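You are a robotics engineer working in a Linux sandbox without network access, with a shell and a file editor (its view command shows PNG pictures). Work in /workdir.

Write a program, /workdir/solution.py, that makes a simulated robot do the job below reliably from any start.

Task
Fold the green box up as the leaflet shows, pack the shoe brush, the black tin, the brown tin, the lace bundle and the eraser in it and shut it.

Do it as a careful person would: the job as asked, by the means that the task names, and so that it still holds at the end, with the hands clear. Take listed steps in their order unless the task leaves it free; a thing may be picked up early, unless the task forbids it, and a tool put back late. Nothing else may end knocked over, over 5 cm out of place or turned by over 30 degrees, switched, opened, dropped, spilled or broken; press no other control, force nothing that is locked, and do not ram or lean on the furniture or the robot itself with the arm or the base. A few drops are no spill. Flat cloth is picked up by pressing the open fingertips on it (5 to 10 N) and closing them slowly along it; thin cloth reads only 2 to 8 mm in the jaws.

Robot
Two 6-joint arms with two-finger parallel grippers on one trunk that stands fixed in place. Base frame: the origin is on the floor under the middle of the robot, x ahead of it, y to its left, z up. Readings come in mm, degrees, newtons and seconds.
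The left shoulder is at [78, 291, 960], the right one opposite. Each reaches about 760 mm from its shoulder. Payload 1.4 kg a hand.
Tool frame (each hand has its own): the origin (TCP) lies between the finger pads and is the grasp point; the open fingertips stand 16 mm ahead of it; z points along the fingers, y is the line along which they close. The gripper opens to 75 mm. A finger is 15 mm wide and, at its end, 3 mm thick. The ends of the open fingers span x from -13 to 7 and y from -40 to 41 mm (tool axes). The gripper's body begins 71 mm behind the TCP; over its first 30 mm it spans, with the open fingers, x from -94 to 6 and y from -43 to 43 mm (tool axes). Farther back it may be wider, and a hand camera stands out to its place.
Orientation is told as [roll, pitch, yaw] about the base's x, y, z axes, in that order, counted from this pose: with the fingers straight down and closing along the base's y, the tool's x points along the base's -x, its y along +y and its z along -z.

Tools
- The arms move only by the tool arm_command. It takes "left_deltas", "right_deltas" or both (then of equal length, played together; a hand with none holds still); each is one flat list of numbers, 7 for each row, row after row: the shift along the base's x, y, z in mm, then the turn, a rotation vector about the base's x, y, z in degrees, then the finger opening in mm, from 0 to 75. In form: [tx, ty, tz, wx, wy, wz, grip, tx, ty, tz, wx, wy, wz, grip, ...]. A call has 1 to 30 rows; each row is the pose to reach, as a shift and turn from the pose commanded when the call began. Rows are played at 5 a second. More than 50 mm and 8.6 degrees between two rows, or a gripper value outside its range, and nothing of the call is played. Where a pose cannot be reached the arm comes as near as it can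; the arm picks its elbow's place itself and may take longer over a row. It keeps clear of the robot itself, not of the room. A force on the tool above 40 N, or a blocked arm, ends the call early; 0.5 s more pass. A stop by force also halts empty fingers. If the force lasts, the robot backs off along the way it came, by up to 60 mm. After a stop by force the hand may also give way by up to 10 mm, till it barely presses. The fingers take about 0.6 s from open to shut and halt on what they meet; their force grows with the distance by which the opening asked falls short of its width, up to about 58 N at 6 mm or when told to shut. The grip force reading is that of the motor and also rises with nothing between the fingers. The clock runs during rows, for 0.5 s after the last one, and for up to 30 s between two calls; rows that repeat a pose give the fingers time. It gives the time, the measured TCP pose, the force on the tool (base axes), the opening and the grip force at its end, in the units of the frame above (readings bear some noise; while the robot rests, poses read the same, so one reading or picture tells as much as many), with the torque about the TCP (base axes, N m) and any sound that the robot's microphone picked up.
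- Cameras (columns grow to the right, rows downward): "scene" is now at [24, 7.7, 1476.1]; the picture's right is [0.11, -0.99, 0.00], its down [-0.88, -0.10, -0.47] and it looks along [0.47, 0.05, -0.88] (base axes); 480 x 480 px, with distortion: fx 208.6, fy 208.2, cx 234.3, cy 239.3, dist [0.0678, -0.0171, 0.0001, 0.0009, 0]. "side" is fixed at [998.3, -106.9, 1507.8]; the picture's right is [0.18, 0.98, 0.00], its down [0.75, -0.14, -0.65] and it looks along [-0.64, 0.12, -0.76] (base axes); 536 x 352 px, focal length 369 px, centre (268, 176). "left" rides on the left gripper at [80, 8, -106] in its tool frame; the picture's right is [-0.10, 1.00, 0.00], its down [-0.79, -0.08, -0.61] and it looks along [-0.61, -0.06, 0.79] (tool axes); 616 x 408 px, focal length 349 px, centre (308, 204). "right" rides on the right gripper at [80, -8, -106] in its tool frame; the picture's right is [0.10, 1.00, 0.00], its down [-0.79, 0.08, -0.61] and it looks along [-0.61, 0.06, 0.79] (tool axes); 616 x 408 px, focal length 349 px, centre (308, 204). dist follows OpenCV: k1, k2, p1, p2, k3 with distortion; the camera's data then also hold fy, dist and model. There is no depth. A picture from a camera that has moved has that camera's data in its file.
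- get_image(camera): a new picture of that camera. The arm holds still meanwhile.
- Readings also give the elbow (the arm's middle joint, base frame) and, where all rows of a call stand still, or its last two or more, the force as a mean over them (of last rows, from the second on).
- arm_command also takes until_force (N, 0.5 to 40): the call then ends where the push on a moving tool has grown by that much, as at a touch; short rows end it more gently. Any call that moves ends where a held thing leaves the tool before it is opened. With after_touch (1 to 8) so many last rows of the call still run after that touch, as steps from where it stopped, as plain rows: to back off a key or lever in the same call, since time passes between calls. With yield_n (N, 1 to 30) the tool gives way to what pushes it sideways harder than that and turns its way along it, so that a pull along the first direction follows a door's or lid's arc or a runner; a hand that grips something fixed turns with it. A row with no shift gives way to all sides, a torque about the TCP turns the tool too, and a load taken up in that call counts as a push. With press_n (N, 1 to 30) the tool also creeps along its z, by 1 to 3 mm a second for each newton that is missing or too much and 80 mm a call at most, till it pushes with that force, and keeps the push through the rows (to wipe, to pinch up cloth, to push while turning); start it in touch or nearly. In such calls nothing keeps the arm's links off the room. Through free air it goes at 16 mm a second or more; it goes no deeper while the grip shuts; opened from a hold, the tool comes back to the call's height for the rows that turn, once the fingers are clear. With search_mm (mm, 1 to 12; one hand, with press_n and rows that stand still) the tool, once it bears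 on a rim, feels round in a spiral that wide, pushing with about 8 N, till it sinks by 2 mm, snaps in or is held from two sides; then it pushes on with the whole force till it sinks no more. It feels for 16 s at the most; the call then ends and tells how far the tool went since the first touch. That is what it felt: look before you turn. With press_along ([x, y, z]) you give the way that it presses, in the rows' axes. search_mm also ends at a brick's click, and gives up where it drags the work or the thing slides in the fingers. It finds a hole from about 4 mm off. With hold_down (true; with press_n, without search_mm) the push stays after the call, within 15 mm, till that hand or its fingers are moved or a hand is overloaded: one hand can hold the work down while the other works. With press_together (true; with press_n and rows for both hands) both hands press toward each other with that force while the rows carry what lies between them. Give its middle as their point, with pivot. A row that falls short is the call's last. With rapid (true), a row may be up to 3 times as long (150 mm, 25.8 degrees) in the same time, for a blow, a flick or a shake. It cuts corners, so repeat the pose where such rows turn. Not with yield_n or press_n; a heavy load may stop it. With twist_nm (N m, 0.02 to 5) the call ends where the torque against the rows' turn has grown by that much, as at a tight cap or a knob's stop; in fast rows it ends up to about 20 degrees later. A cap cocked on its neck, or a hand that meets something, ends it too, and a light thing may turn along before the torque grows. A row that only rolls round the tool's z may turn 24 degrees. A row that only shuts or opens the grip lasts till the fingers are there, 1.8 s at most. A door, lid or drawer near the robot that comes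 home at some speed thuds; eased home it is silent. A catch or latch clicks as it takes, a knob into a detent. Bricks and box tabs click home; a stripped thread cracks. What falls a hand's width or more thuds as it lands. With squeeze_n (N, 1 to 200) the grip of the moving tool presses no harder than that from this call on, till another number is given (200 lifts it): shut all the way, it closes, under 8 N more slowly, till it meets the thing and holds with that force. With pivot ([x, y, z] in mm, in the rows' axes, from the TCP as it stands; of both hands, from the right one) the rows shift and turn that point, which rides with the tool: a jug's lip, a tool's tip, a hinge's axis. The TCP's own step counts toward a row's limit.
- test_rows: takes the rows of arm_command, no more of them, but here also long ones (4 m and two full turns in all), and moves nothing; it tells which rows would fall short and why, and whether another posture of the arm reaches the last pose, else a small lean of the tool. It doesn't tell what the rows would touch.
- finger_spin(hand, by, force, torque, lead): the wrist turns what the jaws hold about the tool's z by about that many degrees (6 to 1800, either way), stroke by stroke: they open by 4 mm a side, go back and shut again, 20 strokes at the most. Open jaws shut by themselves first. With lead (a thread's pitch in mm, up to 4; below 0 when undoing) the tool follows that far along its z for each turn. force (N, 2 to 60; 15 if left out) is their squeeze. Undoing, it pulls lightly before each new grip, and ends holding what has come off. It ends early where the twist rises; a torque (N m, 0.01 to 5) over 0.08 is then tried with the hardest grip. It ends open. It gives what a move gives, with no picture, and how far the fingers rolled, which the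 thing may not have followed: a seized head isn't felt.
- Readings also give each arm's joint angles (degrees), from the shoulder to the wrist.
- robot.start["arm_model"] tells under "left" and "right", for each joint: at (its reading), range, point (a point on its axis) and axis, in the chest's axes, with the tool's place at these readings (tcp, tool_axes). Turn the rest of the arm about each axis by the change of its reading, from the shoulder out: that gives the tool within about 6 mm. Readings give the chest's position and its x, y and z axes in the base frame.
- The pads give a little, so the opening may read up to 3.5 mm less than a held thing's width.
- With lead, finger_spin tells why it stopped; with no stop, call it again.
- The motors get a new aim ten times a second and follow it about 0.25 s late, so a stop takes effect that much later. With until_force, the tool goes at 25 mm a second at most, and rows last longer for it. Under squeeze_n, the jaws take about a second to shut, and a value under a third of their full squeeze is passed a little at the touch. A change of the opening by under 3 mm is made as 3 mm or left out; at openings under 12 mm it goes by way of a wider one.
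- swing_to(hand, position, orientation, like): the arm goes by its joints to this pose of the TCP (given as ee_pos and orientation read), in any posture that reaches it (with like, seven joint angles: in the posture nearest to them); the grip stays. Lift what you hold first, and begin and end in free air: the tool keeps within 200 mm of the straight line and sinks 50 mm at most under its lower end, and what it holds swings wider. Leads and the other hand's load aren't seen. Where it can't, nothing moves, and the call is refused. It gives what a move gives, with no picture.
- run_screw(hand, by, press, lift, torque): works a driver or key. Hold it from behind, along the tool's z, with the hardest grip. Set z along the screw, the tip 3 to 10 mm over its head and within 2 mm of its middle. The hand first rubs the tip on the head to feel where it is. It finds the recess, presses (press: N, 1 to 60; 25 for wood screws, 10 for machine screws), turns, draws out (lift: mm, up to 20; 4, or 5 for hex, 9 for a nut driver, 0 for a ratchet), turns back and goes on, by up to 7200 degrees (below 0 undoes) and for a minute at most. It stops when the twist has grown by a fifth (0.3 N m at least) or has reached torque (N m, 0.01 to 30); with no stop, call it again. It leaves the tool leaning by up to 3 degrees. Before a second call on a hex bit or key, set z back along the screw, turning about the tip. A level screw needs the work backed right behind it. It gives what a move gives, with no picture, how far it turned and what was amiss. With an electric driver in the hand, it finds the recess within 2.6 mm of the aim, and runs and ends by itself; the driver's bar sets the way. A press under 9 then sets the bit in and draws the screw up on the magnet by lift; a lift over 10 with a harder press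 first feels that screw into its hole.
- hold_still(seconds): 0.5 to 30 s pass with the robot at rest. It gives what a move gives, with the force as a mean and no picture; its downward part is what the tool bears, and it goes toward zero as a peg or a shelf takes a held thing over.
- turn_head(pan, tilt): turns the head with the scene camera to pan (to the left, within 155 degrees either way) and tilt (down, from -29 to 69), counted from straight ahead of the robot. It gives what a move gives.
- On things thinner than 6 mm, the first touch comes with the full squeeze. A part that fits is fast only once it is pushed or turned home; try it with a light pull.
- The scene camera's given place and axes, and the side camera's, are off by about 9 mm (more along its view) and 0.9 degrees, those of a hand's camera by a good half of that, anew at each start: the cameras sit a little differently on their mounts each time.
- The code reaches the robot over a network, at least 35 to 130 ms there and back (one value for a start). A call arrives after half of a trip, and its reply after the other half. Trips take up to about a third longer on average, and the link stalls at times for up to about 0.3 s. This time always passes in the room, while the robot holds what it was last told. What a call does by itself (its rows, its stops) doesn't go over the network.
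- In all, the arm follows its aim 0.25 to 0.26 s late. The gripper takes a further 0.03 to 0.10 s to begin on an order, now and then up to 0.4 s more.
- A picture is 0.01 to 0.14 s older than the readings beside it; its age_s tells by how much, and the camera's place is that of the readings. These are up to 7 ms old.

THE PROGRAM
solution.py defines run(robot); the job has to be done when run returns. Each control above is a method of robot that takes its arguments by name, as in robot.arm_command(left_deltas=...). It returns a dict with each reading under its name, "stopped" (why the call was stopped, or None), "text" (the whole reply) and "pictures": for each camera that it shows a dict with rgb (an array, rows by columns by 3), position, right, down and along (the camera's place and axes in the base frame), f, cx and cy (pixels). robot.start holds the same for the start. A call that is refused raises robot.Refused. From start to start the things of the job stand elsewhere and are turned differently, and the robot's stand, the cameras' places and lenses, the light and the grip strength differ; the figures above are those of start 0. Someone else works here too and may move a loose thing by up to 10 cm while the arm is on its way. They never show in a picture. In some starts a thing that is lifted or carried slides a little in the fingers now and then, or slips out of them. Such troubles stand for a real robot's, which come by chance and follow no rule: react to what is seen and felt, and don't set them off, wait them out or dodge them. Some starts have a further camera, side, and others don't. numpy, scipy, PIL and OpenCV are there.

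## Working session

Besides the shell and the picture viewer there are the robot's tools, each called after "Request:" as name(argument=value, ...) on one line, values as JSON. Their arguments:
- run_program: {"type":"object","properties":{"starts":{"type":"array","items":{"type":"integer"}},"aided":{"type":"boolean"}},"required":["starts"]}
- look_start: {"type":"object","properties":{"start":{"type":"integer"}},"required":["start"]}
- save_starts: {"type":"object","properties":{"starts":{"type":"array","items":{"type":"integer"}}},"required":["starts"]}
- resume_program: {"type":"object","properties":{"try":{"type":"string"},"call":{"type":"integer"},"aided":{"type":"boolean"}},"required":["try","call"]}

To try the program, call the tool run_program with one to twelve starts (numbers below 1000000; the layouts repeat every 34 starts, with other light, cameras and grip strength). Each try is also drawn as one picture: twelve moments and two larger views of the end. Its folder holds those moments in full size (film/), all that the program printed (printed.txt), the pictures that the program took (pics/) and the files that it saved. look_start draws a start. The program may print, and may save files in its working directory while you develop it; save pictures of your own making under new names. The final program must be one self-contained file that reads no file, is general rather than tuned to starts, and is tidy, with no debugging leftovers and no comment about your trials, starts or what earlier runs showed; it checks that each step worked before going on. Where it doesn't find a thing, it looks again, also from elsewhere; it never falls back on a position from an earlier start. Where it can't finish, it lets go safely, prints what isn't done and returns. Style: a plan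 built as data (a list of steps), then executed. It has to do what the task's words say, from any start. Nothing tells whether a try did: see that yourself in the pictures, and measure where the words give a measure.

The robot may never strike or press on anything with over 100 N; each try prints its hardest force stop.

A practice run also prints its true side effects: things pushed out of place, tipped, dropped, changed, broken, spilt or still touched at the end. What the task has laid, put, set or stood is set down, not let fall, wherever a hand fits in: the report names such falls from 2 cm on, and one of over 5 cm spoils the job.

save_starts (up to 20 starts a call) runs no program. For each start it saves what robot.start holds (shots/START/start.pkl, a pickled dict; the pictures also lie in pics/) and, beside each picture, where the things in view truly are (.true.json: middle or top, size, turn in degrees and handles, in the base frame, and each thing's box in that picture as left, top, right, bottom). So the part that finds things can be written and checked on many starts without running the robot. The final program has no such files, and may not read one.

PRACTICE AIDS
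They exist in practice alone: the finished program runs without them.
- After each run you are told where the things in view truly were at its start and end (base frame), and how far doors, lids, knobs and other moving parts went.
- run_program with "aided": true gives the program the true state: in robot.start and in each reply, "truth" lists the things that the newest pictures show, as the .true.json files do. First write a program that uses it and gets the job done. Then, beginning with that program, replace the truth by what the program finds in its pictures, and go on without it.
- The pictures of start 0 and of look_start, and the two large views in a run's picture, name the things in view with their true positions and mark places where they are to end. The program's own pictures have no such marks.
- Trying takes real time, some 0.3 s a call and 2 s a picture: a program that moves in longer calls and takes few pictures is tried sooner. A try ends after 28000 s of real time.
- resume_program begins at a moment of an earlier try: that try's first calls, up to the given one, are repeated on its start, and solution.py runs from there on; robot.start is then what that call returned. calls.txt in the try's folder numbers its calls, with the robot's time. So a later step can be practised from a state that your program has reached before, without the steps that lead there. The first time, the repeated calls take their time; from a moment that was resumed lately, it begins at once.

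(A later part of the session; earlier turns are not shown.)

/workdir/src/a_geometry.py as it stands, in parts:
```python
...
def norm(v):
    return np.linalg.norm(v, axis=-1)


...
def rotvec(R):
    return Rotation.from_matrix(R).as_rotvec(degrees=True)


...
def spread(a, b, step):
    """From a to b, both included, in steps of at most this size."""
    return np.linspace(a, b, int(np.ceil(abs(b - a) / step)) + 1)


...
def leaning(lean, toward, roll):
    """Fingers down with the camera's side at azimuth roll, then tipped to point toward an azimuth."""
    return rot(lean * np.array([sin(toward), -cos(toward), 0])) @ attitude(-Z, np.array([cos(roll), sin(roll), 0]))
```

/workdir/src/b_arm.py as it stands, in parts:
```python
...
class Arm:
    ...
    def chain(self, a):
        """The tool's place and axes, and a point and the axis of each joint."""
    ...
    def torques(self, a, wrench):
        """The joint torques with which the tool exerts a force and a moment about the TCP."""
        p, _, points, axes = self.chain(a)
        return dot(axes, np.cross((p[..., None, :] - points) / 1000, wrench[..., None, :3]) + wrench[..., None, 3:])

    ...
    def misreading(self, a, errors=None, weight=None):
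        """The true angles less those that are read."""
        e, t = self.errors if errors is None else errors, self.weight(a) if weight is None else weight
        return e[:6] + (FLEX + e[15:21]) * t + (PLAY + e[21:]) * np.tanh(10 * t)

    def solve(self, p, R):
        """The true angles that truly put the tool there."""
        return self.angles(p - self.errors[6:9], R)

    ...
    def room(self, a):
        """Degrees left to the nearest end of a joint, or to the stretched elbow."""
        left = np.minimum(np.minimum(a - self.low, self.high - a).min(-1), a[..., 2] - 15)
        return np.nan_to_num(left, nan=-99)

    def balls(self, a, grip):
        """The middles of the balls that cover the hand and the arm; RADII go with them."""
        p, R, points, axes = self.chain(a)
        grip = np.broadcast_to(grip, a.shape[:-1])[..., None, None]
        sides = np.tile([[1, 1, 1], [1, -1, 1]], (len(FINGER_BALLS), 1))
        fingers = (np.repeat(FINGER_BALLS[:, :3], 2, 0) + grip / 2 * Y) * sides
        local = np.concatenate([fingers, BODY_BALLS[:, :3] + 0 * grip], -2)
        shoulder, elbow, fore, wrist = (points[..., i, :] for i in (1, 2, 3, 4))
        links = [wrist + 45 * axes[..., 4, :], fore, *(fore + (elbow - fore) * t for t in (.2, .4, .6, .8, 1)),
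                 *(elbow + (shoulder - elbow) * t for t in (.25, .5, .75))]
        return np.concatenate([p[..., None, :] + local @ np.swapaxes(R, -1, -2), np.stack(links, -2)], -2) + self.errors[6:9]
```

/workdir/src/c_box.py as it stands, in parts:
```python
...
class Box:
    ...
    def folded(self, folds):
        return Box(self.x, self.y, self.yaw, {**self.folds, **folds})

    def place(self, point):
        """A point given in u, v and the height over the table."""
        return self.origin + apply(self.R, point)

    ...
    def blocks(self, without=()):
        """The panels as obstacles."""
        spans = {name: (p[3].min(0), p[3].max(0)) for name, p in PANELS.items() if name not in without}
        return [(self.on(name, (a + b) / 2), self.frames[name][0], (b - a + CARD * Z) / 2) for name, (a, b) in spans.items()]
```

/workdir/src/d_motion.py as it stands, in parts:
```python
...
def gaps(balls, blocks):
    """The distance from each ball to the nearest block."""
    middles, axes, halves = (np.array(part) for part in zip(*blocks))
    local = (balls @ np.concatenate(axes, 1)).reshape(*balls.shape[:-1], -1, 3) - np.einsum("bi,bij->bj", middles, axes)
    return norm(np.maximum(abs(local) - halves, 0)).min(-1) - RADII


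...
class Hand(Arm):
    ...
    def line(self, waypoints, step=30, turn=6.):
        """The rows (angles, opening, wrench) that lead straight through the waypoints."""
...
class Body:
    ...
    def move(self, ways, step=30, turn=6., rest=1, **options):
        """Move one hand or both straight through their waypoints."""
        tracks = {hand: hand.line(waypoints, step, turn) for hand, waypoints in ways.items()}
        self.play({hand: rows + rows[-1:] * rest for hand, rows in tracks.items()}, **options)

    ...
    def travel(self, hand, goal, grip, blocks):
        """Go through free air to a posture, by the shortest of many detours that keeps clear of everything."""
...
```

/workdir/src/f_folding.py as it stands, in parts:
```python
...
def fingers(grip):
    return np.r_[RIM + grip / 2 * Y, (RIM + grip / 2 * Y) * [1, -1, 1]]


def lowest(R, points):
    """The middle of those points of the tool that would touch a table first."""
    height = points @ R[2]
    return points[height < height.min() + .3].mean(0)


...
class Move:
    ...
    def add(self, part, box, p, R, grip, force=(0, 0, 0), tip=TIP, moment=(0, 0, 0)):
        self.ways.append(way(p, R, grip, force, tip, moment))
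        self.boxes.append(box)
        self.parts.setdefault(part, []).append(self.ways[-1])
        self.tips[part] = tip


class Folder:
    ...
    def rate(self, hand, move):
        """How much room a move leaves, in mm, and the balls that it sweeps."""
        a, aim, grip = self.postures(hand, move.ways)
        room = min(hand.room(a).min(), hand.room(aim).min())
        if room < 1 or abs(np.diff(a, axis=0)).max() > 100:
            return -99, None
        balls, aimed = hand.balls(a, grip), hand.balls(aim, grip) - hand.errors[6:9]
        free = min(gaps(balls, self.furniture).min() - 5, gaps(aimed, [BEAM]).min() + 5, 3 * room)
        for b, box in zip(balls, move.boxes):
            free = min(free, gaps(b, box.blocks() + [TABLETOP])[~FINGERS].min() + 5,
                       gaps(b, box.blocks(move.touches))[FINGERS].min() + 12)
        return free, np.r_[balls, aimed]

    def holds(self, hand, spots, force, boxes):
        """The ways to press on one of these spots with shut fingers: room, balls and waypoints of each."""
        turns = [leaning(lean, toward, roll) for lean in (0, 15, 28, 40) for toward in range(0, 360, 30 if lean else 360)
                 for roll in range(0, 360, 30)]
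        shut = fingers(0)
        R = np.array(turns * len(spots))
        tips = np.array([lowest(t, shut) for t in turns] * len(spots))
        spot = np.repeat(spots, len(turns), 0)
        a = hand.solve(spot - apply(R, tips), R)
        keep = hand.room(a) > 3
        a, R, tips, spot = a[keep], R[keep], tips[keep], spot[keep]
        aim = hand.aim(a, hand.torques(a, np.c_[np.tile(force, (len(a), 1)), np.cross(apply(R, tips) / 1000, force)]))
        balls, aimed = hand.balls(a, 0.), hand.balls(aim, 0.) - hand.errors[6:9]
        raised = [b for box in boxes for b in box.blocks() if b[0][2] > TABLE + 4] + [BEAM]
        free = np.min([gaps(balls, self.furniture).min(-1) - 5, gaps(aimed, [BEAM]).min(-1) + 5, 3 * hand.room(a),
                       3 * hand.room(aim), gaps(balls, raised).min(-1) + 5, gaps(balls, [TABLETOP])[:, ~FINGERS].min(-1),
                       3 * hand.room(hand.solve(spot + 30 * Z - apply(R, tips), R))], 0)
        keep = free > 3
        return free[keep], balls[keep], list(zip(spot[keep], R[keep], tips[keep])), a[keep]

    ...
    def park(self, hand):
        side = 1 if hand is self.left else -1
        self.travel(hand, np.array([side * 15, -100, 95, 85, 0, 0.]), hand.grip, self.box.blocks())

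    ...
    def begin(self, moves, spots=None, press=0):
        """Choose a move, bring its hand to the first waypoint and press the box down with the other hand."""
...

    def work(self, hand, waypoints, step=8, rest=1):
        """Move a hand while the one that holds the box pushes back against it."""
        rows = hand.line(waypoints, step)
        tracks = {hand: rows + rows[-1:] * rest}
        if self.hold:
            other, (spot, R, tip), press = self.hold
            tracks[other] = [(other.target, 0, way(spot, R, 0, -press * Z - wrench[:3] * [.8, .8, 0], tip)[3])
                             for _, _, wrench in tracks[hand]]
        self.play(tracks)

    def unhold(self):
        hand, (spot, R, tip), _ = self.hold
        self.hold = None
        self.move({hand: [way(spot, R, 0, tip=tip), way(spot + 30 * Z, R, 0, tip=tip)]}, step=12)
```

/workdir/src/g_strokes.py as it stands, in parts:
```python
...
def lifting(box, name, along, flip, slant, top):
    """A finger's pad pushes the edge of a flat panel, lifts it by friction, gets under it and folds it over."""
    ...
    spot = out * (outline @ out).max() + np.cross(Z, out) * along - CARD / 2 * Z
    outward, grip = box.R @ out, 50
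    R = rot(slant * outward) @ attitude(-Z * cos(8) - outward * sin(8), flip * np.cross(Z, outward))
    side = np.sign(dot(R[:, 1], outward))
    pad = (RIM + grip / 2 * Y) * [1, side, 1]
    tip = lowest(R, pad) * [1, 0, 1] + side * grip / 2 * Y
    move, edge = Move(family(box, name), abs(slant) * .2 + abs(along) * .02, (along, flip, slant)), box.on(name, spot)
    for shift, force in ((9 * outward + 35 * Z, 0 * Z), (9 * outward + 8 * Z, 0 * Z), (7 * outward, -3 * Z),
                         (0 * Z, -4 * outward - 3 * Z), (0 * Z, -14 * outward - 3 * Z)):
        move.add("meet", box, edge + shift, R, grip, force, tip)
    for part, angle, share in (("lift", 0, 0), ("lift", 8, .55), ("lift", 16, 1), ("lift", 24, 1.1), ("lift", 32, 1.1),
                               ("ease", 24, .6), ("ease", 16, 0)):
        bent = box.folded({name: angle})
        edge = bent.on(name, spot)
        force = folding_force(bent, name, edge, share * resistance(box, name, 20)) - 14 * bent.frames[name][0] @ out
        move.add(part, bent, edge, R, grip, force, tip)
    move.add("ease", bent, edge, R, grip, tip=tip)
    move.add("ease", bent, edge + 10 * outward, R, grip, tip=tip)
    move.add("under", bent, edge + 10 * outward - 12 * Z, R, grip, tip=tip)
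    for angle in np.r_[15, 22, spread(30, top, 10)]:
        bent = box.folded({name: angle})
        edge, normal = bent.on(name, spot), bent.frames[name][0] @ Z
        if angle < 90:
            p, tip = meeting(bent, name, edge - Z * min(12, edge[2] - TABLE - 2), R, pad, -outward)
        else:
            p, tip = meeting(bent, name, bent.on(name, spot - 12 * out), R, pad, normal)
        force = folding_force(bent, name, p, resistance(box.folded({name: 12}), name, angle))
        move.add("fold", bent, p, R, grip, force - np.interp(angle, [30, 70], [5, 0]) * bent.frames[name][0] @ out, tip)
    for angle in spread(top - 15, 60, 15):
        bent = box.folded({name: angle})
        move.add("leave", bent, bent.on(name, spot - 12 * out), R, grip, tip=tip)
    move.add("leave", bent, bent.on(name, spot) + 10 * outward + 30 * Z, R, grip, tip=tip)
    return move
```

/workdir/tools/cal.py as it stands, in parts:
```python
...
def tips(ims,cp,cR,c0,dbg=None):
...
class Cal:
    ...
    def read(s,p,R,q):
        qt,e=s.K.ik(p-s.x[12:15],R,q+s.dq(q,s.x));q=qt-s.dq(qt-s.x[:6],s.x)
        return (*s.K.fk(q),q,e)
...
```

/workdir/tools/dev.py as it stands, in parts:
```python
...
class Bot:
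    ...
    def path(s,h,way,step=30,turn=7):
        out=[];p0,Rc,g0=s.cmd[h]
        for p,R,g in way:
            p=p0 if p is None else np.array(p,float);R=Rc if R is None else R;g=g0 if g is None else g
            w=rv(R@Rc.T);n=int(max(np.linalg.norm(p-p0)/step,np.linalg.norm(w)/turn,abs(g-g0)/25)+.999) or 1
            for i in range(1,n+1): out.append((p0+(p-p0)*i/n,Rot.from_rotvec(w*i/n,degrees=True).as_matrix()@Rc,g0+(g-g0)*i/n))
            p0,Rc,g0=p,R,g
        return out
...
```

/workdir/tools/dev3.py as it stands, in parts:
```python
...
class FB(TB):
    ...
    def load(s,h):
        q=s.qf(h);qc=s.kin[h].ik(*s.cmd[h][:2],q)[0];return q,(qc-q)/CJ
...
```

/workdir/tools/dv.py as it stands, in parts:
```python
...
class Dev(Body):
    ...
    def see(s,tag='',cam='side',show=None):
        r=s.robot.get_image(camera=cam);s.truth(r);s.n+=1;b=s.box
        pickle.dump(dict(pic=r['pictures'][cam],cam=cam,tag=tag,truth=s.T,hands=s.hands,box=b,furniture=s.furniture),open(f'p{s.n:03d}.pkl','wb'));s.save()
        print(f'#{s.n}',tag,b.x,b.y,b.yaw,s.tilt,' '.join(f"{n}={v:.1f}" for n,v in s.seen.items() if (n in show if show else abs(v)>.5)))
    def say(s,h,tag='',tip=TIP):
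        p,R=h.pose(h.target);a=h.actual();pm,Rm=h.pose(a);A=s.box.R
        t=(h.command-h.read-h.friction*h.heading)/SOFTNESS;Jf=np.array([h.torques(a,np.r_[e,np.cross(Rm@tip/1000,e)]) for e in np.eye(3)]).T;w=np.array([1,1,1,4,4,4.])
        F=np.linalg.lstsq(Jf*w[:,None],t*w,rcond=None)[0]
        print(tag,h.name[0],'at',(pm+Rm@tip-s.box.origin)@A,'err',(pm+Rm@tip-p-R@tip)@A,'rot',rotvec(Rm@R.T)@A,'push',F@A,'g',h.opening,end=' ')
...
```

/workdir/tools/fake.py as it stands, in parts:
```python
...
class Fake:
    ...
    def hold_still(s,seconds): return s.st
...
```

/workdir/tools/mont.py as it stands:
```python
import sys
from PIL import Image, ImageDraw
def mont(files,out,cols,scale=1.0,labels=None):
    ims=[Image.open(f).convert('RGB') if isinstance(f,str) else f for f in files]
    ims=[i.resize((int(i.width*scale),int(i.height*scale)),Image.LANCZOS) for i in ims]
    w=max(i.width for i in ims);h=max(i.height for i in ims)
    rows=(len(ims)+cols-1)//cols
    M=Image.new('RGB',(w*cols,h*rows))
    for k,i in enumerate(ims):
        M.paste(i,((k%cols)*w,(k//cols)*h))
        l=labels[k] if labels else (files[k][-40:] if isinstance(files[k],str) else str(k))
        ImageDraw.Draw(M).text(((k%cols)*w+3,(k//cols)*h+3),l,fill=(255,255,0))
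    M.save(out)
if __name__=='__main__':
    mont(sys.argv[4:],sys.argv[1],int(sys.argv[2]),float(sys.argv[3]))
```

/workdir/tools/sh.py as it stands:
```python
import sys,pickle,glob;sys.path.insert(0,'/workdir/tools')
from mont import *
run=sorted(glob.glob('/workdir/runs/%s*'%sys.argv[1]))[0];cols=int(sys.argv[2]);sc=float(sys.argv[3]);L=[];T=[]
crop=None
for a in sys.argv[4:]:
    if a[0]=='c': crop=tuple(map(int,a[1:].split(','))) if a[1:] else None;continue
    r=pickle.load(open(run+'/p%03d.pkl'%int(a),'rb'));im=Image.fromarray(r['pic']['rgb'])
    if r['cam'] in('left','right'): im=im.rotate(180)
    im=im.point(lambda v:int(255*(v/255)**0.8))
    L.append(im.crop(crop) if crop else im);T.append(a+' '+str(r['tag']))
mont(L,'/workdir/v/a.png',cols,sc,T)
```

Request:
run_program(starts=[12], aided=true)

```text
start 12: the program crashed; ended at 20 s after 11 calls; force stops 0; side effects: kit box is still touched; picture: runs/025_start12/film.png
truly, at the start (base frame, mm): green box middle [339.0, 81.0, 741.0], turned 39.0 degrees; shoe brush middle [586.0, -159.0, 760.0], turned -49.0 degrees; green box inside top [338.0, 82.0, 743.0], turned 39.0 degrees; black tin middle [628.0, -63.0, 759.0], turned -49.0 degrees; brown tin middle [687.0, -131.0, 759.0], turned -49.0 degrees; lace bundle middle [484.0, -194.0, 758.0], turned -49.0 degrees; eraser middle [548.0, -268.0, 759.0], turned -49.0 degrees; green box left side middle [239.0, 0.0, 741.0], turned to 0.0 degrees (shut 90.0, open 0.0); green box back wall middle [264.0, 173.0, 741.0], turned to -0.0 degrees (shut 90.0, open 0.0); green box left back ear middle [165.0, 92.0, 741.0], turned to 0.0 degrees (shut 90.0, open 0.0); green box left front ear middle [313.0, -91.0, 741.0],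 turned to -0.0 degrees (shut 90.0, open 0.0); green box front wall middle [413.0, -11.0, 741.0], turned to -0.0 degrees (shut 90.0, open 0.0); green box right side middle [438.0, 161.0, 741.0], turned to 0.0 degrees (shut 90.0, open 0.0); green box right back ear middle [364.0, 253.0, 741.0], turned to 0.0 degrees (shut 90.0, open 0.0); green box lid middle [193.0, 261.0, 741.0], turned to 0.0 degrees (shut 90.0, open 0.0); green box wall top middle [432.0, -34.0, 741.0], turned to -0.0 degrees (shut 90.0, open 0.0)
truly, at the end (base frame, mm): green box middle [339.0, 82.0, 741.0], turned 39.0 degrees; shoe brush middle [586.0, -159.0, 760.0], turned -49.0 degrees; green box inside top [338.0, 83.0, 743.0], turned 39.0 degrees; black tin middle [628.0, -63.0, 759.0], turned -49.0 degrees; brown tin middle [687.0, -131.0, 759.0], turned -49.0 degrees; lace bundle middle [484.0, -194.0, 758.0], turned -49.0 degrees; eraser middle [548.0, -268.0, 759.0], turned -49.0 degrees; green box left side middle [240.0, 1.0, 741.0], turned to 0.0 degrees (shut 90.0, open 0.0); green box front wall middle [414.0, -10.0, 741.0], turned to 0.0 degrees (shut 90.0, open 0.0); green box left front ear middle [314.0, -90.0, 742.0], turned to 0.0 degrees (shut 90.0, open 0.0); green box wall top middle [433.0, -33.0, 742.0], turned to -0.0 degrees (shut 90.0, open 0.0); green box inner wall middle [451.0, -56.0, 742.0], turned to -0.0 degrees (shut 90.0, open 0.0); green box back wall middle [265.0, 174.0, 741.0], turned to 0.0 degrees (shut 90.0, open 0.0); green box left back ear middle [166.0, 93.0, 741.0], turned to 0.0 degrees (shut 90.0, open 0.0); green box right side middle [439.0, 163.0, 741.0], turned to 0.0 degrees (shut 90.0, open 0.0); green box right front ear middle [513.0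, 71.0, 742.0], turned to 0.0 degrees (shut 90.0, open 0.0)
truly, parts that move: green box left side turns from 90 (shut) to 0 (open) degrees: 0 at the start, 0 to 0 on the way, 0 at the end; green box back wall turns from 90 (shut) to 0 (open) degrees: -0 at the start, -0 to -0 on the way, 0 at the end; green box left back ear turns from 90 (shut) to 0 (open) degrees: 0 at the start, 0 to 0 on the way, 0 at the end; green box left front ear turns from 90 (shut) to 0 (open) degrees: -0 at the start, -0 to -0 on the way, 0 at the end; green box front wall turns from 90 (shut) to 0 (open) degrees: -0 at the start, -0 to -0 on the way, 0 at the end; green box right side turns from 90 (shut) to 0 (open) degrees: 0 at the start, 0 to 0 on the way, 0 at the end; green box right back ear turns from 90 (shut) to 0 (open) degrees: 0 at the start, 0 to 0 on the way, 0 at the end; green box lid turns from 90 (shut) to 0 (open) degrees: 0 at the start, 0 to 0 on the way, 0 at the end
   !! ["right hand out of reach, approached as far as the arm can: row 1 (row 1: the arm would meet the robot's body; short by 12.0 mm and 2.0 degrees)"]
stopped
[  0   0 -26] [-0.2  8.8  4.4 11.4  0.1  0. ] dist 140 ang 24.6[-3.1, -3.9, 33.0]
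   !! ["right hand out of reach, approached as far as the arm can: row 1 (row 1: the arm would meet the robot's body; short by 2.0 mm and 5.0 degrees)"]
Traceback (most recent call last):
  File "solution.py", line 20, in run
    B.move({h:[way(h.at(tip),R,0,tip=tip),way(spot+30*Z,R,0,tip=tip)]})
    ~~~~~~^^^^^^^^^^^^^^^^^^^^^^^^^^^^^^^^^^^^^^^^^^^^^^^^^^^^^^^^^^^^^
  File "/workdir/src/d_motion.py", line 125, in move
    self.play({hand: rows + rows[-1:] * rest for hand, rows in tracks.items()}, **options)
    ~~~~~~~~~^^^^^^^^^^^^^^^^^^^^^^^^^^^^^^^^^^^^^^^^^^^^^^^^^^^^^^^^^^^^^^^^^^^^^^^^^^^^^
  File "/workdir/tools/dv.py", line 27, in play
    try: Body.play(s,*a,**k)
         ~~~~~~~~~^^^^^^^^^^
  File "/workdir/src/d_motion.py", line 120, in play
    raise Trouble(f"a move was cut short: {self.reply['stopped'] or short[0]}")
dv.Trouble: a move was cut short: right hand out of reach, approached as far as the arm can: row 1 (row 1: the arm would meet the robot's body; short by 2.0 mm and 5.0 degrees)
```

```bash
cd /workdir; cat > solution.py <<'E'
import sys;sys.path.insert(0,'/workdir/tools')
from dv import *
class D(Dev,Folder): pass
def info(h):
    p,R=h.chain(h.command)[:2];q,S=h.chain(h.read)[:2]
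    return f'{h.command-h.read} dist {norm(p-q):.0f} ang {norm(rotvec(R@S.T)):.1f}'
def run(robot):
    B=D(robot,12);h=B.left;B.park(B.right)
    for spot,R,Fs in(((400,330,740),leaning(0,0,0),[(0,0,-26)]+[(f,0,-26) for f in range(8,17)]),
                     ((400,330,740),leaning(0,0,0),[(0,0,-26)]+[(0,f,-26) for f in range(10,18)])):
        spot=np.array(spot,float);tip=lowest(R,fingers(0))
        B.travel(h,h.solve(*way(spot+30*Z,R,0,tip=tip)[:2]),0,B.box.blocks());B.move({h:[way(spot,R,0,-3*Z,tip)]},step=5);last=''
        try:
            for F in Fs:
                B.move({h:[way(spot,R,0,F,tip)]},rest=4);last=f'{np.array(F)} '+info(h)+str(B.reply['left_force']);print(last)
        except Trouble as e: print('stopped')
        B.move({h:[way(h.at(tip),R,0,tip=tip),way(spot+30*Z,R,0,tip=tip)]})
E
python3 tools/fake.py 12 | tail -1
```

```text
Traceback (most recent call last):
  File "/workdir/tools/fake.py", line 24, in <module>
    r=Fake(int(sys.argv[1]));t=time.time();g['run'](r);print('rows',r.rows,'cpu',time.time()-t)
                                           ~~~~~~~~^^^
  File "<string>", line 12, in run
  File "/workdir/src/d_motion.py", line 165, in travel
    raise Trouble(f"no clear way for the {hand.name} hand")
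dv.Trouble: no clear way for the left hand
```

Request:
run_program(starts=[12], aided=true)

```text
start 12: the program crashed; ended at 2 s after 1 calls; force stops 0; side effects: none; picture: runs/026_start12/film.png
truly, at the start (base frame, mm): green box middle [339.0, 81.0, 741.0], turned 39.0 degrees; shoe brush middle [586.0, -159.0, 760.0], turned -49.0 degrees; green box inside top [338.0, 82.0, 743.0], turned 39.0 degrees; black tin middle [628.0, -63.0, 759.0], turned -49.0 degrees; brown tin middle [687.0, -131.0, 759.0], turned -49.0 degrees; lace bundle middle [484.0, -194.0, 758.0], turned -49.0 degrees; eraser middle [548.0, -268.0, 759.0], turned -49.0 degrees; green box left side middle [239.0, 0.0, 741.0], turned to 0.0 degrees (shut 90.0, open 0.0); green box back wall middle [264.0, 173.0, 741.0], turned to -0.0 degrees (shut 90.0, open 0.0); green box left back ear middle [165.0, 92.0, 741.0], turned to 0.0 degrees (shut 90.0, open 0.0); green box left front ear middle [313.0, -91.0, 741.0], turned to -0.0 degrees (shut 90.0, open 0.0); green box front wall middle [413.0, -11.0, 741.0], turned to -0.0 degrees (shut 90.0, open 0.0); green box right side middle [438.0, 161.0, 741.0], turned to 0.0 degrees (shut 90.0, open 0.0); green box right back ear middle [364.0, 253.0, 741.0], turned to 0.0 degrees (shut 90.0, open 0.0); green box lid middle [193.0, 261.0, 741.0], turned to 0.0 degrees (shut 90.0, open 0.0); green box wall top middle [432.0, -34.0, 741.0], turned to -0.0 degrees (shut 90.0, open 0.0)
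truly, at the end (base frame, mm): green box middle [339.0, 81.0, 741.0], turned 39.0 degrees; shoe brush middle [586.0, -159.0, 760.0], turned -49.0 degrees; green box inside top [338.0, 82.0, 743.0], turned 39.0 degrees; black tin middle [628.0, -63.0, 759.0], turned -49.0 degrees; brown tin middle [687.0, -131.0, 759.0], turned -49.0 degrees; lace bundle middle [484.0, -194.0, 758.0], turned -49.0 degrees; eraser middle [548.0, -268.0, 759.0], turned -49.0 degrees; green box left side middle [239.0, 0.0, 741.0], turned to 0.0 degrees (shut 90.0, open 0.0); green box back wall middle [264.0, 173.0, 741.0], turned to -0.0 degrees (shut 90.0, open 0.0); green box left back ear middle [165.0, 92.0, 741.0], turned to 0.0 degrees (shut 90.0, open 0.0); green box front wall middle [413.0, -11.0, 741.0], turned to -0.0 degrees (shut 90.0, open 0.0); green box left front ear middle [313.0, -91.0, 741.0], turned to -0.0 degrees (shut 90.0, open 0.0); green box right side middle [438.0, 161.0, 741.0], turned to 0.0 degrees (shut 90.0, open 0.0); green box right back ear middle [364.0, 253.0, 741.0], turned to 0.0 degrees (shut 90.0, open 0.0); green box lid middle [193.0, 261.0, 741.0], turned to 0.0 degrees (shut 90.0, open 0.0); green box wall top middle [432.0, -34.0, 741.0], turned to -0.0 degrees (shut 90.0, open 0.0)
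truly, parts that move: green box left side turns from 90 (shut) to 0 (open) degrees: 0 at the start, 0 to 0 on the way, 0 at the end; green box back wall turns from 90 (shut) to 0 (open) degrees: -0 at the start, -0 to -0 on the way, -0 at the end; green box left back ear turns from 90 (shut) to 0 (open) degrees: 0 at the start, 0 to 0 on the way, 0 at the end; green box left front ear turns from 90 (shut) to 0 (open) degrees: -0 at the start, -0 to -0 on the way, -0 at the end; green box front wall turns from 90 (shut) to 0 (open) degrees: -0 at the start, -0 to -0 on the way, -0 at the end; green box right side turns from 90 (shut) to 0 (open) degrees: 0 at the start, 0 to 0 on the way, 0 at the end; green box right back ear turns from 90 (shut) to 0 (open) degrees: 0 at the start, 0 to 0 on the way, 0 at the end; green box lid turns from 90 (shut) to 0 (open) degrees: 0 at the start, 0 to 0 on the way, 0 at the end
Traceback (most recent call last):
  File "solution.py", line 12, in run
    B.travel(h,h.solve(*way(spot+30*Z,R,0,tip=tip)[:2]),0,B.box.blocks());B.move({h:[way(spot,R,0,-3*Z,tip)]},step=5);last=''
    ~~~~~~~~^^^^^^^^^^^^^^^^^^^^^^^^^^^^^^^^^^^^^^^^^^^^^^^^^^^^^^^^^^^^^
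  File "/workdir/src/d_motion.py", line 165, in travel
    raise Trouble(f"no clear way for the {hand.name} hand")
dv.Trouble: no clear way for the left hand
```

```bash
cd /workdir; sed -i 's/-14 \* outward/-11 * outward/; s/- 14 \* bent/- 11 * bent/' src/g_strokes.py; cat > solution.py <<'E'
import sys;sys.path.insert(0,'/workdir/tools')
from dv import *
class D(Dev,Folder): pass
def info(h):
    p,R=h.chain(h.command)[:2];q,S=h.chain(h.read)[:2]
    return f'{h.command-h.read} dist {norm(p-q):.0f} ang {norm(rotvec(R@S.T)):.1f}'
def run(robot):
    B=D(robot,12);B.see()
    for name,s,sls in(('left',-1,(-20,)),('right',1,(0,20,-20))):
        moves=[lifting(B.box,name,v,f,sl,150) for v in(-40,0,40) for f in(1,-1) for sl in sls]
        h,m=B.begin(moves,B.box.place([(-s*u,v,3) for u in(0,30) for v in(-30,0,30)]),22)
        if s<0:
            B.work(h,m.parts['meet']);p,R,g,w=m.parts['meet'][-1]
            try:
                for k in np.arange(1,1.3,.04): B.work(h,[(p,R,g,w*k)],rest=4);last=info(h)
            except Trouble: pass
            print(last);B.work(h,m.parts['meet'][2:3]);B.see()
            m.parts['meet']=m.parts['meet'][2:]
        for part,step in(('meet',8),('lift',4),('ease',6),('under',8),('fold',6)):
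            for W in([[w] for w in m.parts[part]] if part=='lift' else [m.parts[part]]):
                B.work(h,W,step);B.say(h,part,m.tips[part]);B.see('',h.name,[name])
        robot.hold_still(seconds=8);B.see('waited','side')
        B.work(h,m.parts['leave'],10);B.unhold();B.see('end')
E
python3 tools/fake.py 12 | grep -E 'plan|rows|Err'
```

```text
   plan 19.7 right (40, -1, -20)
   plan 26.6 left (-40, 1, 0)
rows 584 cpu 2.830127000808716
```

Request:
run_program(starts=[12], aided=true)

```text
start 12: the program crashed; ended at 35 s after 23 calls; force stops 0; side effects: kit box is still touched; picture: runs/027_start12/film.png
truly, at the start (base frame, mm): green box middle [339.0, 81.0, 741.0], turned 39.0 degrees; shoe brush middle [586.0, -159.0, 760.0], turned -49.0 degrees; green box inside top [338.0, 82.0, 743.0], turned 39.0 degrees; black tin middle [628.0, -63.0, 759.0], turned -49.0 degrees; brown tin middle [687.0, -131.0, 759.0], turned -49.0 degrees; lace bundle middle [484.0, -194.0, 758.0], turned -49.0 degrees; eraser middle [548.0, -268.0, 759.0], turned -49.0 degrees; green box left side middle [239.0, 0.0, 741.0], turned to 0.0 degrees (shut 90.0, open 0.0); green box back wall middle [264.0, 173.0, 741.0], turned to -0.0 degrees (shut 90.0, open 0.0); green box left back ear middle [165.0, 92.0, 741.0], turned to 0.0 degrees (shut 90.0, open 0.0); green box left front ear middle [313.0, -91.0, 741.0], turned to -0.0 degrees (shut 90.0, open 0.0); green box front wall middle [413.0, -11.0, 741.0], turned to -0.0 degrees (shut 90.0, open 0.0); green box right side middle [438.0, 161.0, 741.0], turned to 0.0 degrees (shut 90.0, open 0.0); green box right back ear middle [364.0, 253.0, 741.0], turned to 0.0 degrees (shut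 90.0, open 0.0); green box lid middle [193.0, 261.0, 741.0], turned to 0.0 degrees (shut 90.0, open 0.0); green box wall top middle [432.0, -34.0, 741.0], turned to -0.0 degrees (shut 90.0, open 0.0)
truly, at the end (base frame, mm): green box middle [339.0, 81.0, 741.0], turned 39.0 degrees; shoe brush middle [586.0, -159.0, 760.0], turned -49.0 degrees; green box inside top [338.0, 82.0, 743.0], turned 39.0 degrees; black tin middle [628.0, -63.0, 759.0], turned -49.0 degrees; brown tin middle [687.0, -131.0, 759.0], turned -49.0 degrees; lace bundle middle [484.0, -194.0, 758.0], turned -49.0 degrees; eraser middle [548.0, -268.0, 759.0], turned -49.0 degrees; green box left side middle [239.0, 0.0, 742.0], turned to 0.4 degrees (shut 90.0, open 0.0); green box left front ear middle [313.0, -91.0, 742.0], turned to -0.0 degrees (shut 90.0, open 0.0); green box back wall middle [264.0, 173.0, 741.0], turned to 0.0 degrees (shut 90.0, open 0.0); green box right side middle [438.0, 162.0, 742.0], turned to 0.0 degrees (shut 90.0, open 0.0); green box right back ear middle [364.0, 253.0, 742.0], turned to 0.1 degrees (shut 90.0, open 0.0); green box front wall middle [413.0, -11.0, 742.0], turned to 0.0 degrees (shut 90.0, open 0.0); green box left back ear middle [165.0, 92.0, 742.0], turned to 0.0 degrees (shut 90.0, open 0.0); green box wall top middle [432.0, -34.0, 742.0], turned to -0.0 degrees (shut 90.0, open 0.0); green box right front ear middle [512.0, 70.0, 742.0], turned to -0.0 degrees (shut 90.0, open 0.0)
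truly, parts that move: green box left side turns from 90 (shut) to 0 (open) degrees: 0 at the start, 0 to 8.3 on the way, 0.4 at the end; green box back wall turns from 90 (shut) to 0 (open) degrees: -0 at the start, -0 to 0.1 on the way, 0 at the end; green box left back ear turns from 90 (shut) to 0 (open) degrees: 0 at the start, 0 to 0 on the way, 0 at the end; green box left front ear turns from 90 (shut) to 0 (open) degrees: -0 at the start, -0 to -0 on the way, -0 at the end; green box front wall turns from 90 (shut) to 0 (open) degrees: -0 at the start, -0 to -0 on the way, 0 at the end; green box right side turns from 90 (shut) to 0 (open) degrees: 0 at the start, 0 to 0 on the way, 0 at the end; green box right back ear turns from 90 (shut) to 0 (open) degrees: 0 at the start, 0 to 0.1 on the way, 0.1 at the end; green box lid turns from 90 (shut) to 0 (open) degrees: 0 at the start, 0 to 0 on the way, 0 at the end
#1  339.0 81.0 39.0 (0, 741.0) 
   plan 19.7 right (40, -1, -20)
[ -0.6  -1.1  -3.8 -18.1  -2.1   2.7] dist 108 ang 22.5
#2  339.0 81.0 39.0 (0, 741.0) 
meet r at [-154.7  -40.     2.3] err [-0.3 -0.   2.3] rot [ 0.5  0.6 -0.2] push [11.8  0.7 -5.1] g 50.8 #3  339.0 81.0 39.0 (0, 741.0) left=0.2
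lift r at [-154.6  -39.9    2.5] err [-0.2  0.1  2.5] rot [ 0.4  0.6 -0.2] push [11.8  0.8 -2.2] g 51.0 #4  339.0 81.0 39.0 (0, 741.0) left=0.2
lift r at [-154.   -40.     9.6] err [ 0.1 -0.   2.2] rot [ 0.4  0.6 -0.2] push [12.   0.9 -0.7] g 51.0 #5  339.0 81.0 39.0 (0, 741.0) left=8.3
   !! ['stops so far: 1', 'stopped in row 3 (right hand): the arm was blocked (hand on something outside); the commanded pose is now the measured one']
Traceback (most recent call last):
  File "solution.py", line 21, in run
    B.work(h,W,step);B.say(h,part,m.tips[part]);B.see('',h.name,[name])
    ~~~~~~^^^^^^^^^^
  File "/workdir/src/f_folding.py", line 179, in work
    self.play(tracks)
    ~~~~~~~~~^^^^^^^^
  File "/workdir/tools/dv.py", line 27, in play
    try: Body.play(s,*a,**k)
         ~~~~~~~~~^^^^^^^^^^
  File "/workdir/src/d_motion.py", line 120, in play
    raise Trouble(f"a move was cut short: {self.reply['stopped'] or short[0]}")
dv.Trouble: a move was cut short: stopped in row 3 (right hand): the arm was blocked (hand on something outside); the commanded pose is now the measured one
```

```bash
cd /workdir; cat > /tmp/a.py <<'E'
import sys;sys.path.insert(0,'/workdir/tools')
from dv import *
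r=pickle.load(open('runs/027_start12/p005.pkl','rb'));h=r['hands'][1];b0=pickle.load(open('runs/027_start12/p001.pkl','rb'))['box']
m=lifting(b0,'left',40,-1,-20,150)
print(h.command-h.read)
for w in m.parts['meet'][-1:]+m.parts['lift']:
    a=h.solve(w[0],w[1]);t=h.torques(a,w[3]);c=a+SOFTNESS*t;print(a,t,SOFTNESS*t,norm(h.chain(c)[0]-h.chain(a)[0]),c)
E
python3 /tmp/a.py
```

```text
[ -0.3  -2.5  -3.6 -14.4   0.6   2.6]
[ 35.6 -58.9 116.7  24.9  20.3  89.4] [-0.9 -1.6 -4.5 -2.5 -0.3  0.4] [ -0.6  -1.1  -3.2 -13.3  -1.7   1.9] 84.00256842837723 [ 35.  -60.1 113.5  11.6  18.5  91.3]
[ 35.6 -58.9 116.7  24.9  20.3  89.4] [-0.9 -2.4 -4.9 -2.6 -0.   0.4] [ -0.6  -1.7  -3.5 -13.3  -0.2   2.2] 89.50473088519453 [ 35.  -60.7 113.2  11.6  20.1  91.5]
[ 35.6 -60.4 116.6  26.6  20.3  89.4] [-0.9 -2.8 -5.2 -2.6  0.1  0.4] [ -0.7  -2.   -3.7 -13.6   0.6   2.3] 93.65775707305876 [ 35.  -62.4 112.8  12.9  20.9  91.7]
[ 35.7 -61.7 116.   28.3  20.3  89.4] [-1.  -3.1 -5.6 -2.8  0.2  0.5] [ -0.7  -2.2  -4.  -14.6   1.    2.5] 100.57467489958704 [ 35.  -63.9 112.   13.8  21.3  91.9]
[ 35.7 -62.7 115.2  30.1  20.3  89.4] [-1.  -2.8 -5.6 -2.9  0.1  0.5] [ -0.7  -2.   -4.  -15.1   0.4   2.5] 100.83431715247313 [ 35.  -64.7 111.2  15.1  20.7  91.9]
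[ 35.7 -63.4 114.1  32.   20.2  89.4] [-1.  -2.3 -5.3 -2.9 -0.1  0.5] [ -0.7  -1.6  -3.8 -15.1  -0.5   2.4] 96.8784571366994 [ 35.  -65.1 110.4  16.9  19.8  91.9]
```

```bash
cd /workdir; python3 - <<'E'
s=open('src/g_strokes.py').read()
s=s.replace('-11 * outward','-9.5 * outward').replace('- 11 * bent','- 9.5 * bent')
s=s.replace('''("lift", 8, .55), ("lift", 16, 1), ("lift", 24, 1.1), ("lift", 32, 1.1),
                               ("ease", 24, .6), ("ease", 16, 0)):''','''("lift", 8, .5), ("lift", 16, .9), ("lift", 25, 1),
                               ("ease", 17, .5), ("ease", 9, 0)):''')
a=s.index('    move.add("under"');b=s.index('        bent = box.folded({name: angle})\n        edge, normal')
s=s[:a]+'''    edge = box.on(name, spot)
    move.add("under", bent, edge + 9 * outward, R, grip, -2 * Z, tip)
    move.add("under", bent, edge, R, grip, -4 * outward - 2 * Z, tip)
    for angle in np.r_[7, 15, 22, spread(30, top, 10)]:
'''+s[b:]
s=s.replace('min(12, edge[2] - TABLE - 2)','min(12, edge[2] - TABLE - .5, angle / 4 + 4)').replace('{name: 12}','{name: 7}').replace('[30, 70], [5, 0]','[25, 65], [7.5, 0]')
open('src/g_strokes.py','w').write(s)
s=open('src/b_arm.py').read()
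s=s.replace('''    def balls(''','''    def slack(self, a, aim):
        """How many mm farther the command could lie off the arm before the arm counts as blocked."""
        return np.minimum(96 - norm(self.chain(aim)[0] - self.chain(a - self.misreading(a))[0]),
                          6 * (14.6 - abs(aim - a + self.misreading(a)).max(-1)))

    def balls(''')
open('src/b_arm.py','w').write(s)
s=open('src/f_folding.py').read()
s=s.replace('''gaps(aimed, [BEAM]).min() + 5, 3 * room)''','''gaps(aimed, [BEAM]).min() + 5, 3 * room,
                   3 * hand.slack(a, aim).min() + 3)''')
s=s.replace('''3 * hand.room(aim), gaps''','''3 * hand.room(aim), 3 * hand.slack(a, aim), gaps''')
s=s.replace('''    def work(self, hand, waypoints, step=8, rest=1):''','''    def work(self, hand, waypoints, step=8, shift=0, rest=1):''').replace('rows = hand.line(waypoints, step)\n','rows = hand.line([(p + shift, *more) for p, *more in waypoints], step)\n')
open('src/f_folding.py','w').write(s)
E
cat > solution.py <<'E'
import sys;sys.path.insert(0,'/workdir/tools')
from dv import *
class D(Dev,Folder): pass
def run(robot):
    B=D(robot,12);B.see()
    for name,s in(('left',-1),('right',1)):
        moves=[lifting(B.box,name,v,f,sl,150) for v in(-40,0,40) for f in(1,-1) for sl in(0,20,-20,35,-35)]
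        h,m=B.begin(moves,B.box.place([(-s*u,v,3) for u in(0,30) for v in(-30,0,30)]),22);shift=0
        for part,step in(('meet',8),('lift',4),('ease',6),('under',8),('fold',6)):
            B.work(h,m.parts[part],step,shift);B.say(h,part,m.tips[part]);B.see('',h.name,[name])
            if part=='meet': shift=h.at(0*Z)-m.parts[part][-1][0];shift=shift*Z;print(shift)
        robot.hold_still(seconds=8);B.see('waited','side')
        B.work(h,m.parts['leave'],10,shift);B.unhold();B.see('end')
E
python3 tools/fake.py 12 | grep -E 'plan|rows|Err|Trou'
```

```text
   plan 5.7 right (40, -1, -20)
   plan 25.4 left (-40, 1, 0)
rows 470 cpu 3.9573097229003906
```

Request:
run_program(starts=[12], aided=true)

```text
start 12: the program ran to its end; ended at 95 s after 41 calls; force stops 0; side effects: none; picture: runs/028_start12/film.png
truly, at the start (base frame, mm): green box middle [339.0, 81.0, 741.0], turned 39.0 degrees; shoe brush middle [586.0, -159.0, 760.0], turned -49.0 degrees; green box inside top [338.0, 82.0, 743.0], turned 39.0 degrees; black tin middle [628.0, -63.0, 759.0], turned -49.0 degrees; brown tin middle [687.0, -131.0, 759.0], turned -49.0 degrees; lace bundle middle [484.0, -194.0, 758.0], turned -49.0 degrees; eraser middle [548.0, -268.0, 759.0], turned -49.0 degrees; green box left side middle [239.0, 0.0, 741.0], turned to 0.0 degrees (shut 90.0, open 0.0); green box back wall middle [264.0, 173.0, 741.0], turned to -0.0 degrees (shut 90.0, open 0.0); green box left back ear middle [165.0, 92.0, 741.0], turned to 0.0 degrees (shut 90.0, open 0.0); green box left front ear middle [313.0, -91.0, 741.0], turned to -0.0 degrees (shut 90.0, open 0.0); green box front wall middle [413.0, -11.0, 741.0], turned to -0.0 degrees (shut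 90.0, open 0.0); green box right side middle [438.0, 161.0, 741.0], turned to 0.0 degrees (shut 90.0, open 0.0); green box right back ear middle [364.0, 253.0, 741.0], turned to 0.0 degrees (shut 90.0, open 0.0); green box lid middle [193.0, 261.0, 741.0], turned to 0.0 degrees (shut 90.0, open 0.0); green box wall top middle [432.0, -34.0, 741.0], turned to -0.0 degrees (shut 90.0, open 0.0)
truly, at the end (base frame, mm): green box middle [339.0, 81.0, 741.0], turned 39.0 degrees; shoe brush middle [586.0, -159.0, 760.0], turned -49.0 degrees; green box inside top [338.0, 83.0, 743.0], turned 39.0 degrees; black tin middle [628.0, -63.0, 759.0], turned -49.0 degrees; brown tin middle [687.0, -131.0, 759.0], turned -49.0 degrees; lace bundle middle [484.0, -194.0, 758.0], turned -49.0 degrees; eraser middle [548.0, -268.0, 759.0], turned -49.0 degrees; green box right side middle [421.0, 147.0, 768.0], turned to 82.8 degrees (shut 90.0, open 0.0); green box back wall middle [265.0, 173.0, 742.0], turned to 0.0 degrees (shut 90.0, open 0.0); green box right front ear middle [495.0, 56.0, 768.0], turned to -1.0 degrees (shut 90.0, open 0.0); green box left side middle [239.0, 1.0, 742.0], turned to 0.1 degrees (shut 90.0, open 0.0); green box left back ear middle [166.0, 92.0, 742.0], turned to 0.1 degrees (shut 90.0, open 0.0); green box right back ear middle [347.0, 239.0, 768.0], turned to -1.0 degrees (shut 90.0, open 0.0); green box front wall middle [414.0, -11.0, 742.0], turned to 0.0 degrees (shut 90.0, open 0.0); green box wall top middle [432.0, -34.0, 742.0], turned to -0.0 degrees (shut 90.0, open 0.0); green box left front ear middle [313.0, -91.0, 742.0], turned to -0.0 degrees (shut 90.0, open 0.0)
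truly, parts that move: green box left side turns from 90 (shut) to 0 (open) degrees: 0 at the start, 0 to 0.3 on the way, 0.1 at the end; green box back wall turns from 90 (shut) to 0 (open) degrees: -0 at the start, -0 to 0.1 on the way, 0 at the end; green box left back ear turns from 90 (shut) to 0 (open) degrees: 0 at the start, 0 to 0.1 on the way, 0.1 at the end; green box left front ear turns from 90 (shut) to 0 (open) degrees: -0 at the start, -0 to -0 on the way, -0 at the end; green box front wall turns from 90 (shut) to 0 (open) degrees: -0 at the start, -0 to -0 on the way, 0 at the end; green box right side turns from 90 (shut) to 0 (open) degrees: 0 at the start, 0 to 140 on the way, 82.8 at the end; green box right back ear turns from 90 (shut) to 0 (open) degrees: 0 at the start, -11 to 0.1 on the way, -1 at the end; green box lid turns from 90 (shut) to 0 (open) degrees: 0 at the start, 0 to 0 on the way, 0 at the end
#1  339.0 81.0 39.0 (0, 741.0) 
   plan 5.7 right (40, -1, -20)
meet r at [-154.8  -42.3    2.3] err [-0.4 -2.3  2.3] rot [-0.5  0.3 -0.1] push [10.4  1.8 -5.7] g 50.8 #2  339.0 81.0 39.0 (0, 741.0) left=-0.0
[ 0.  -0.   2.1]
lift r at [-59.6 -46.   65.1] err [90.5 -6.  40.4] rot [ -0.  -18.7  -2.4] push [ 1.1  0.8 -2.1] g 49.9 #3  339.0 81.0 39.0 (0, 741.0) left=0.0
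ease r at [-164.6  -39.6   11. ] err [-0.6  0.4  0.6] rot [ 0.2  0.1 -0.3] push [ 0.   0.  -0.4] g 49.9 #4  339.0 81.0 39.0 (0, 741.0) left=0.0
under r at [-154.4  -41.3    2.4] err [ 0.  -1.3  0.2] rot [-0.3  0.6 -0.3] push [ 4.5  0.7 -2.9] g 50.2 #5  339.0 81.0 39.0 (0, 741.0) left=0.3
fold r at [-52.9 -51.7  19.5] err [13.9 -5.7 -5.9] rot [-1.7 -2.6 -0.8] push [-0.6 -0.5  0.5] g 49.9 #6  339.0 81.0 39.0 (0, 741.0) left=0.0
#7 waited 339.0 81.0 39.0 (0, 741.0) 
#8 end 339.0 81.0 39.0 (0, 741.0) 
   plan 25.4 left (-40, 1, 0)
meet l at [153.2 -40.7  -0.5] err [-1.2 -0.7 -0.6] rot [-0.4  0.6  0.4] push [-9.2  0.3 -2.9] g 50.2 #9  339.0 81.0 39.0 (0, 741.0) right=0.0
[-0.  -0.  -0.3]
lift l at [149.5 -41.2  19.6] err [-0.5 -1.2 -2.5] rot [-0.4  0.4 -0. ] push [-10.7   0.4   2.1] g 50.5 #10  339.0 81.0 39.0 (0, 741.0) right=21.3
ease l at [164.  -39.6   8. ] err [0.  0.4 0.1] rot [-0.   0.1 -0.2] push [-0.   0.1  0. ] g 49.6 #11  339.0 81.0 39.0 (0, 741.0) right=6.5
under l at [152.9 -39.2  -0.2] err [-1.5  0.8  0. ] rot [-0.5  0.7  0.4] push [-3.7  0.3 -2. ] g 49.9 #12  339.0 81.0 39.0 (0, 741.0) right=6.5
fold l at [ 68.  -39.8  30.7] err [2.1 0.2 7.3] rot [ 0.3 -0.2  0.2] push [-2.2 -0.3 -6.4] g 49.6 #13  339.0 81.0 39.0 (0, 741.0) right=139.3
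#14 waited 339.0 81.0 39.0 (0, 741.0) right=140.0 right front ear=-11.1 right back ear=-11.0
#15 end 339.0 81.0 39.0 (0, 741.0) right=82.8 right front ear=-1.0 right back ear=-1.0
```

```bash
cd /workdir; python3 tools/sh.py 028 2 3 c160,150,460,350 2 5 9 10
```

```text
(no output)
```

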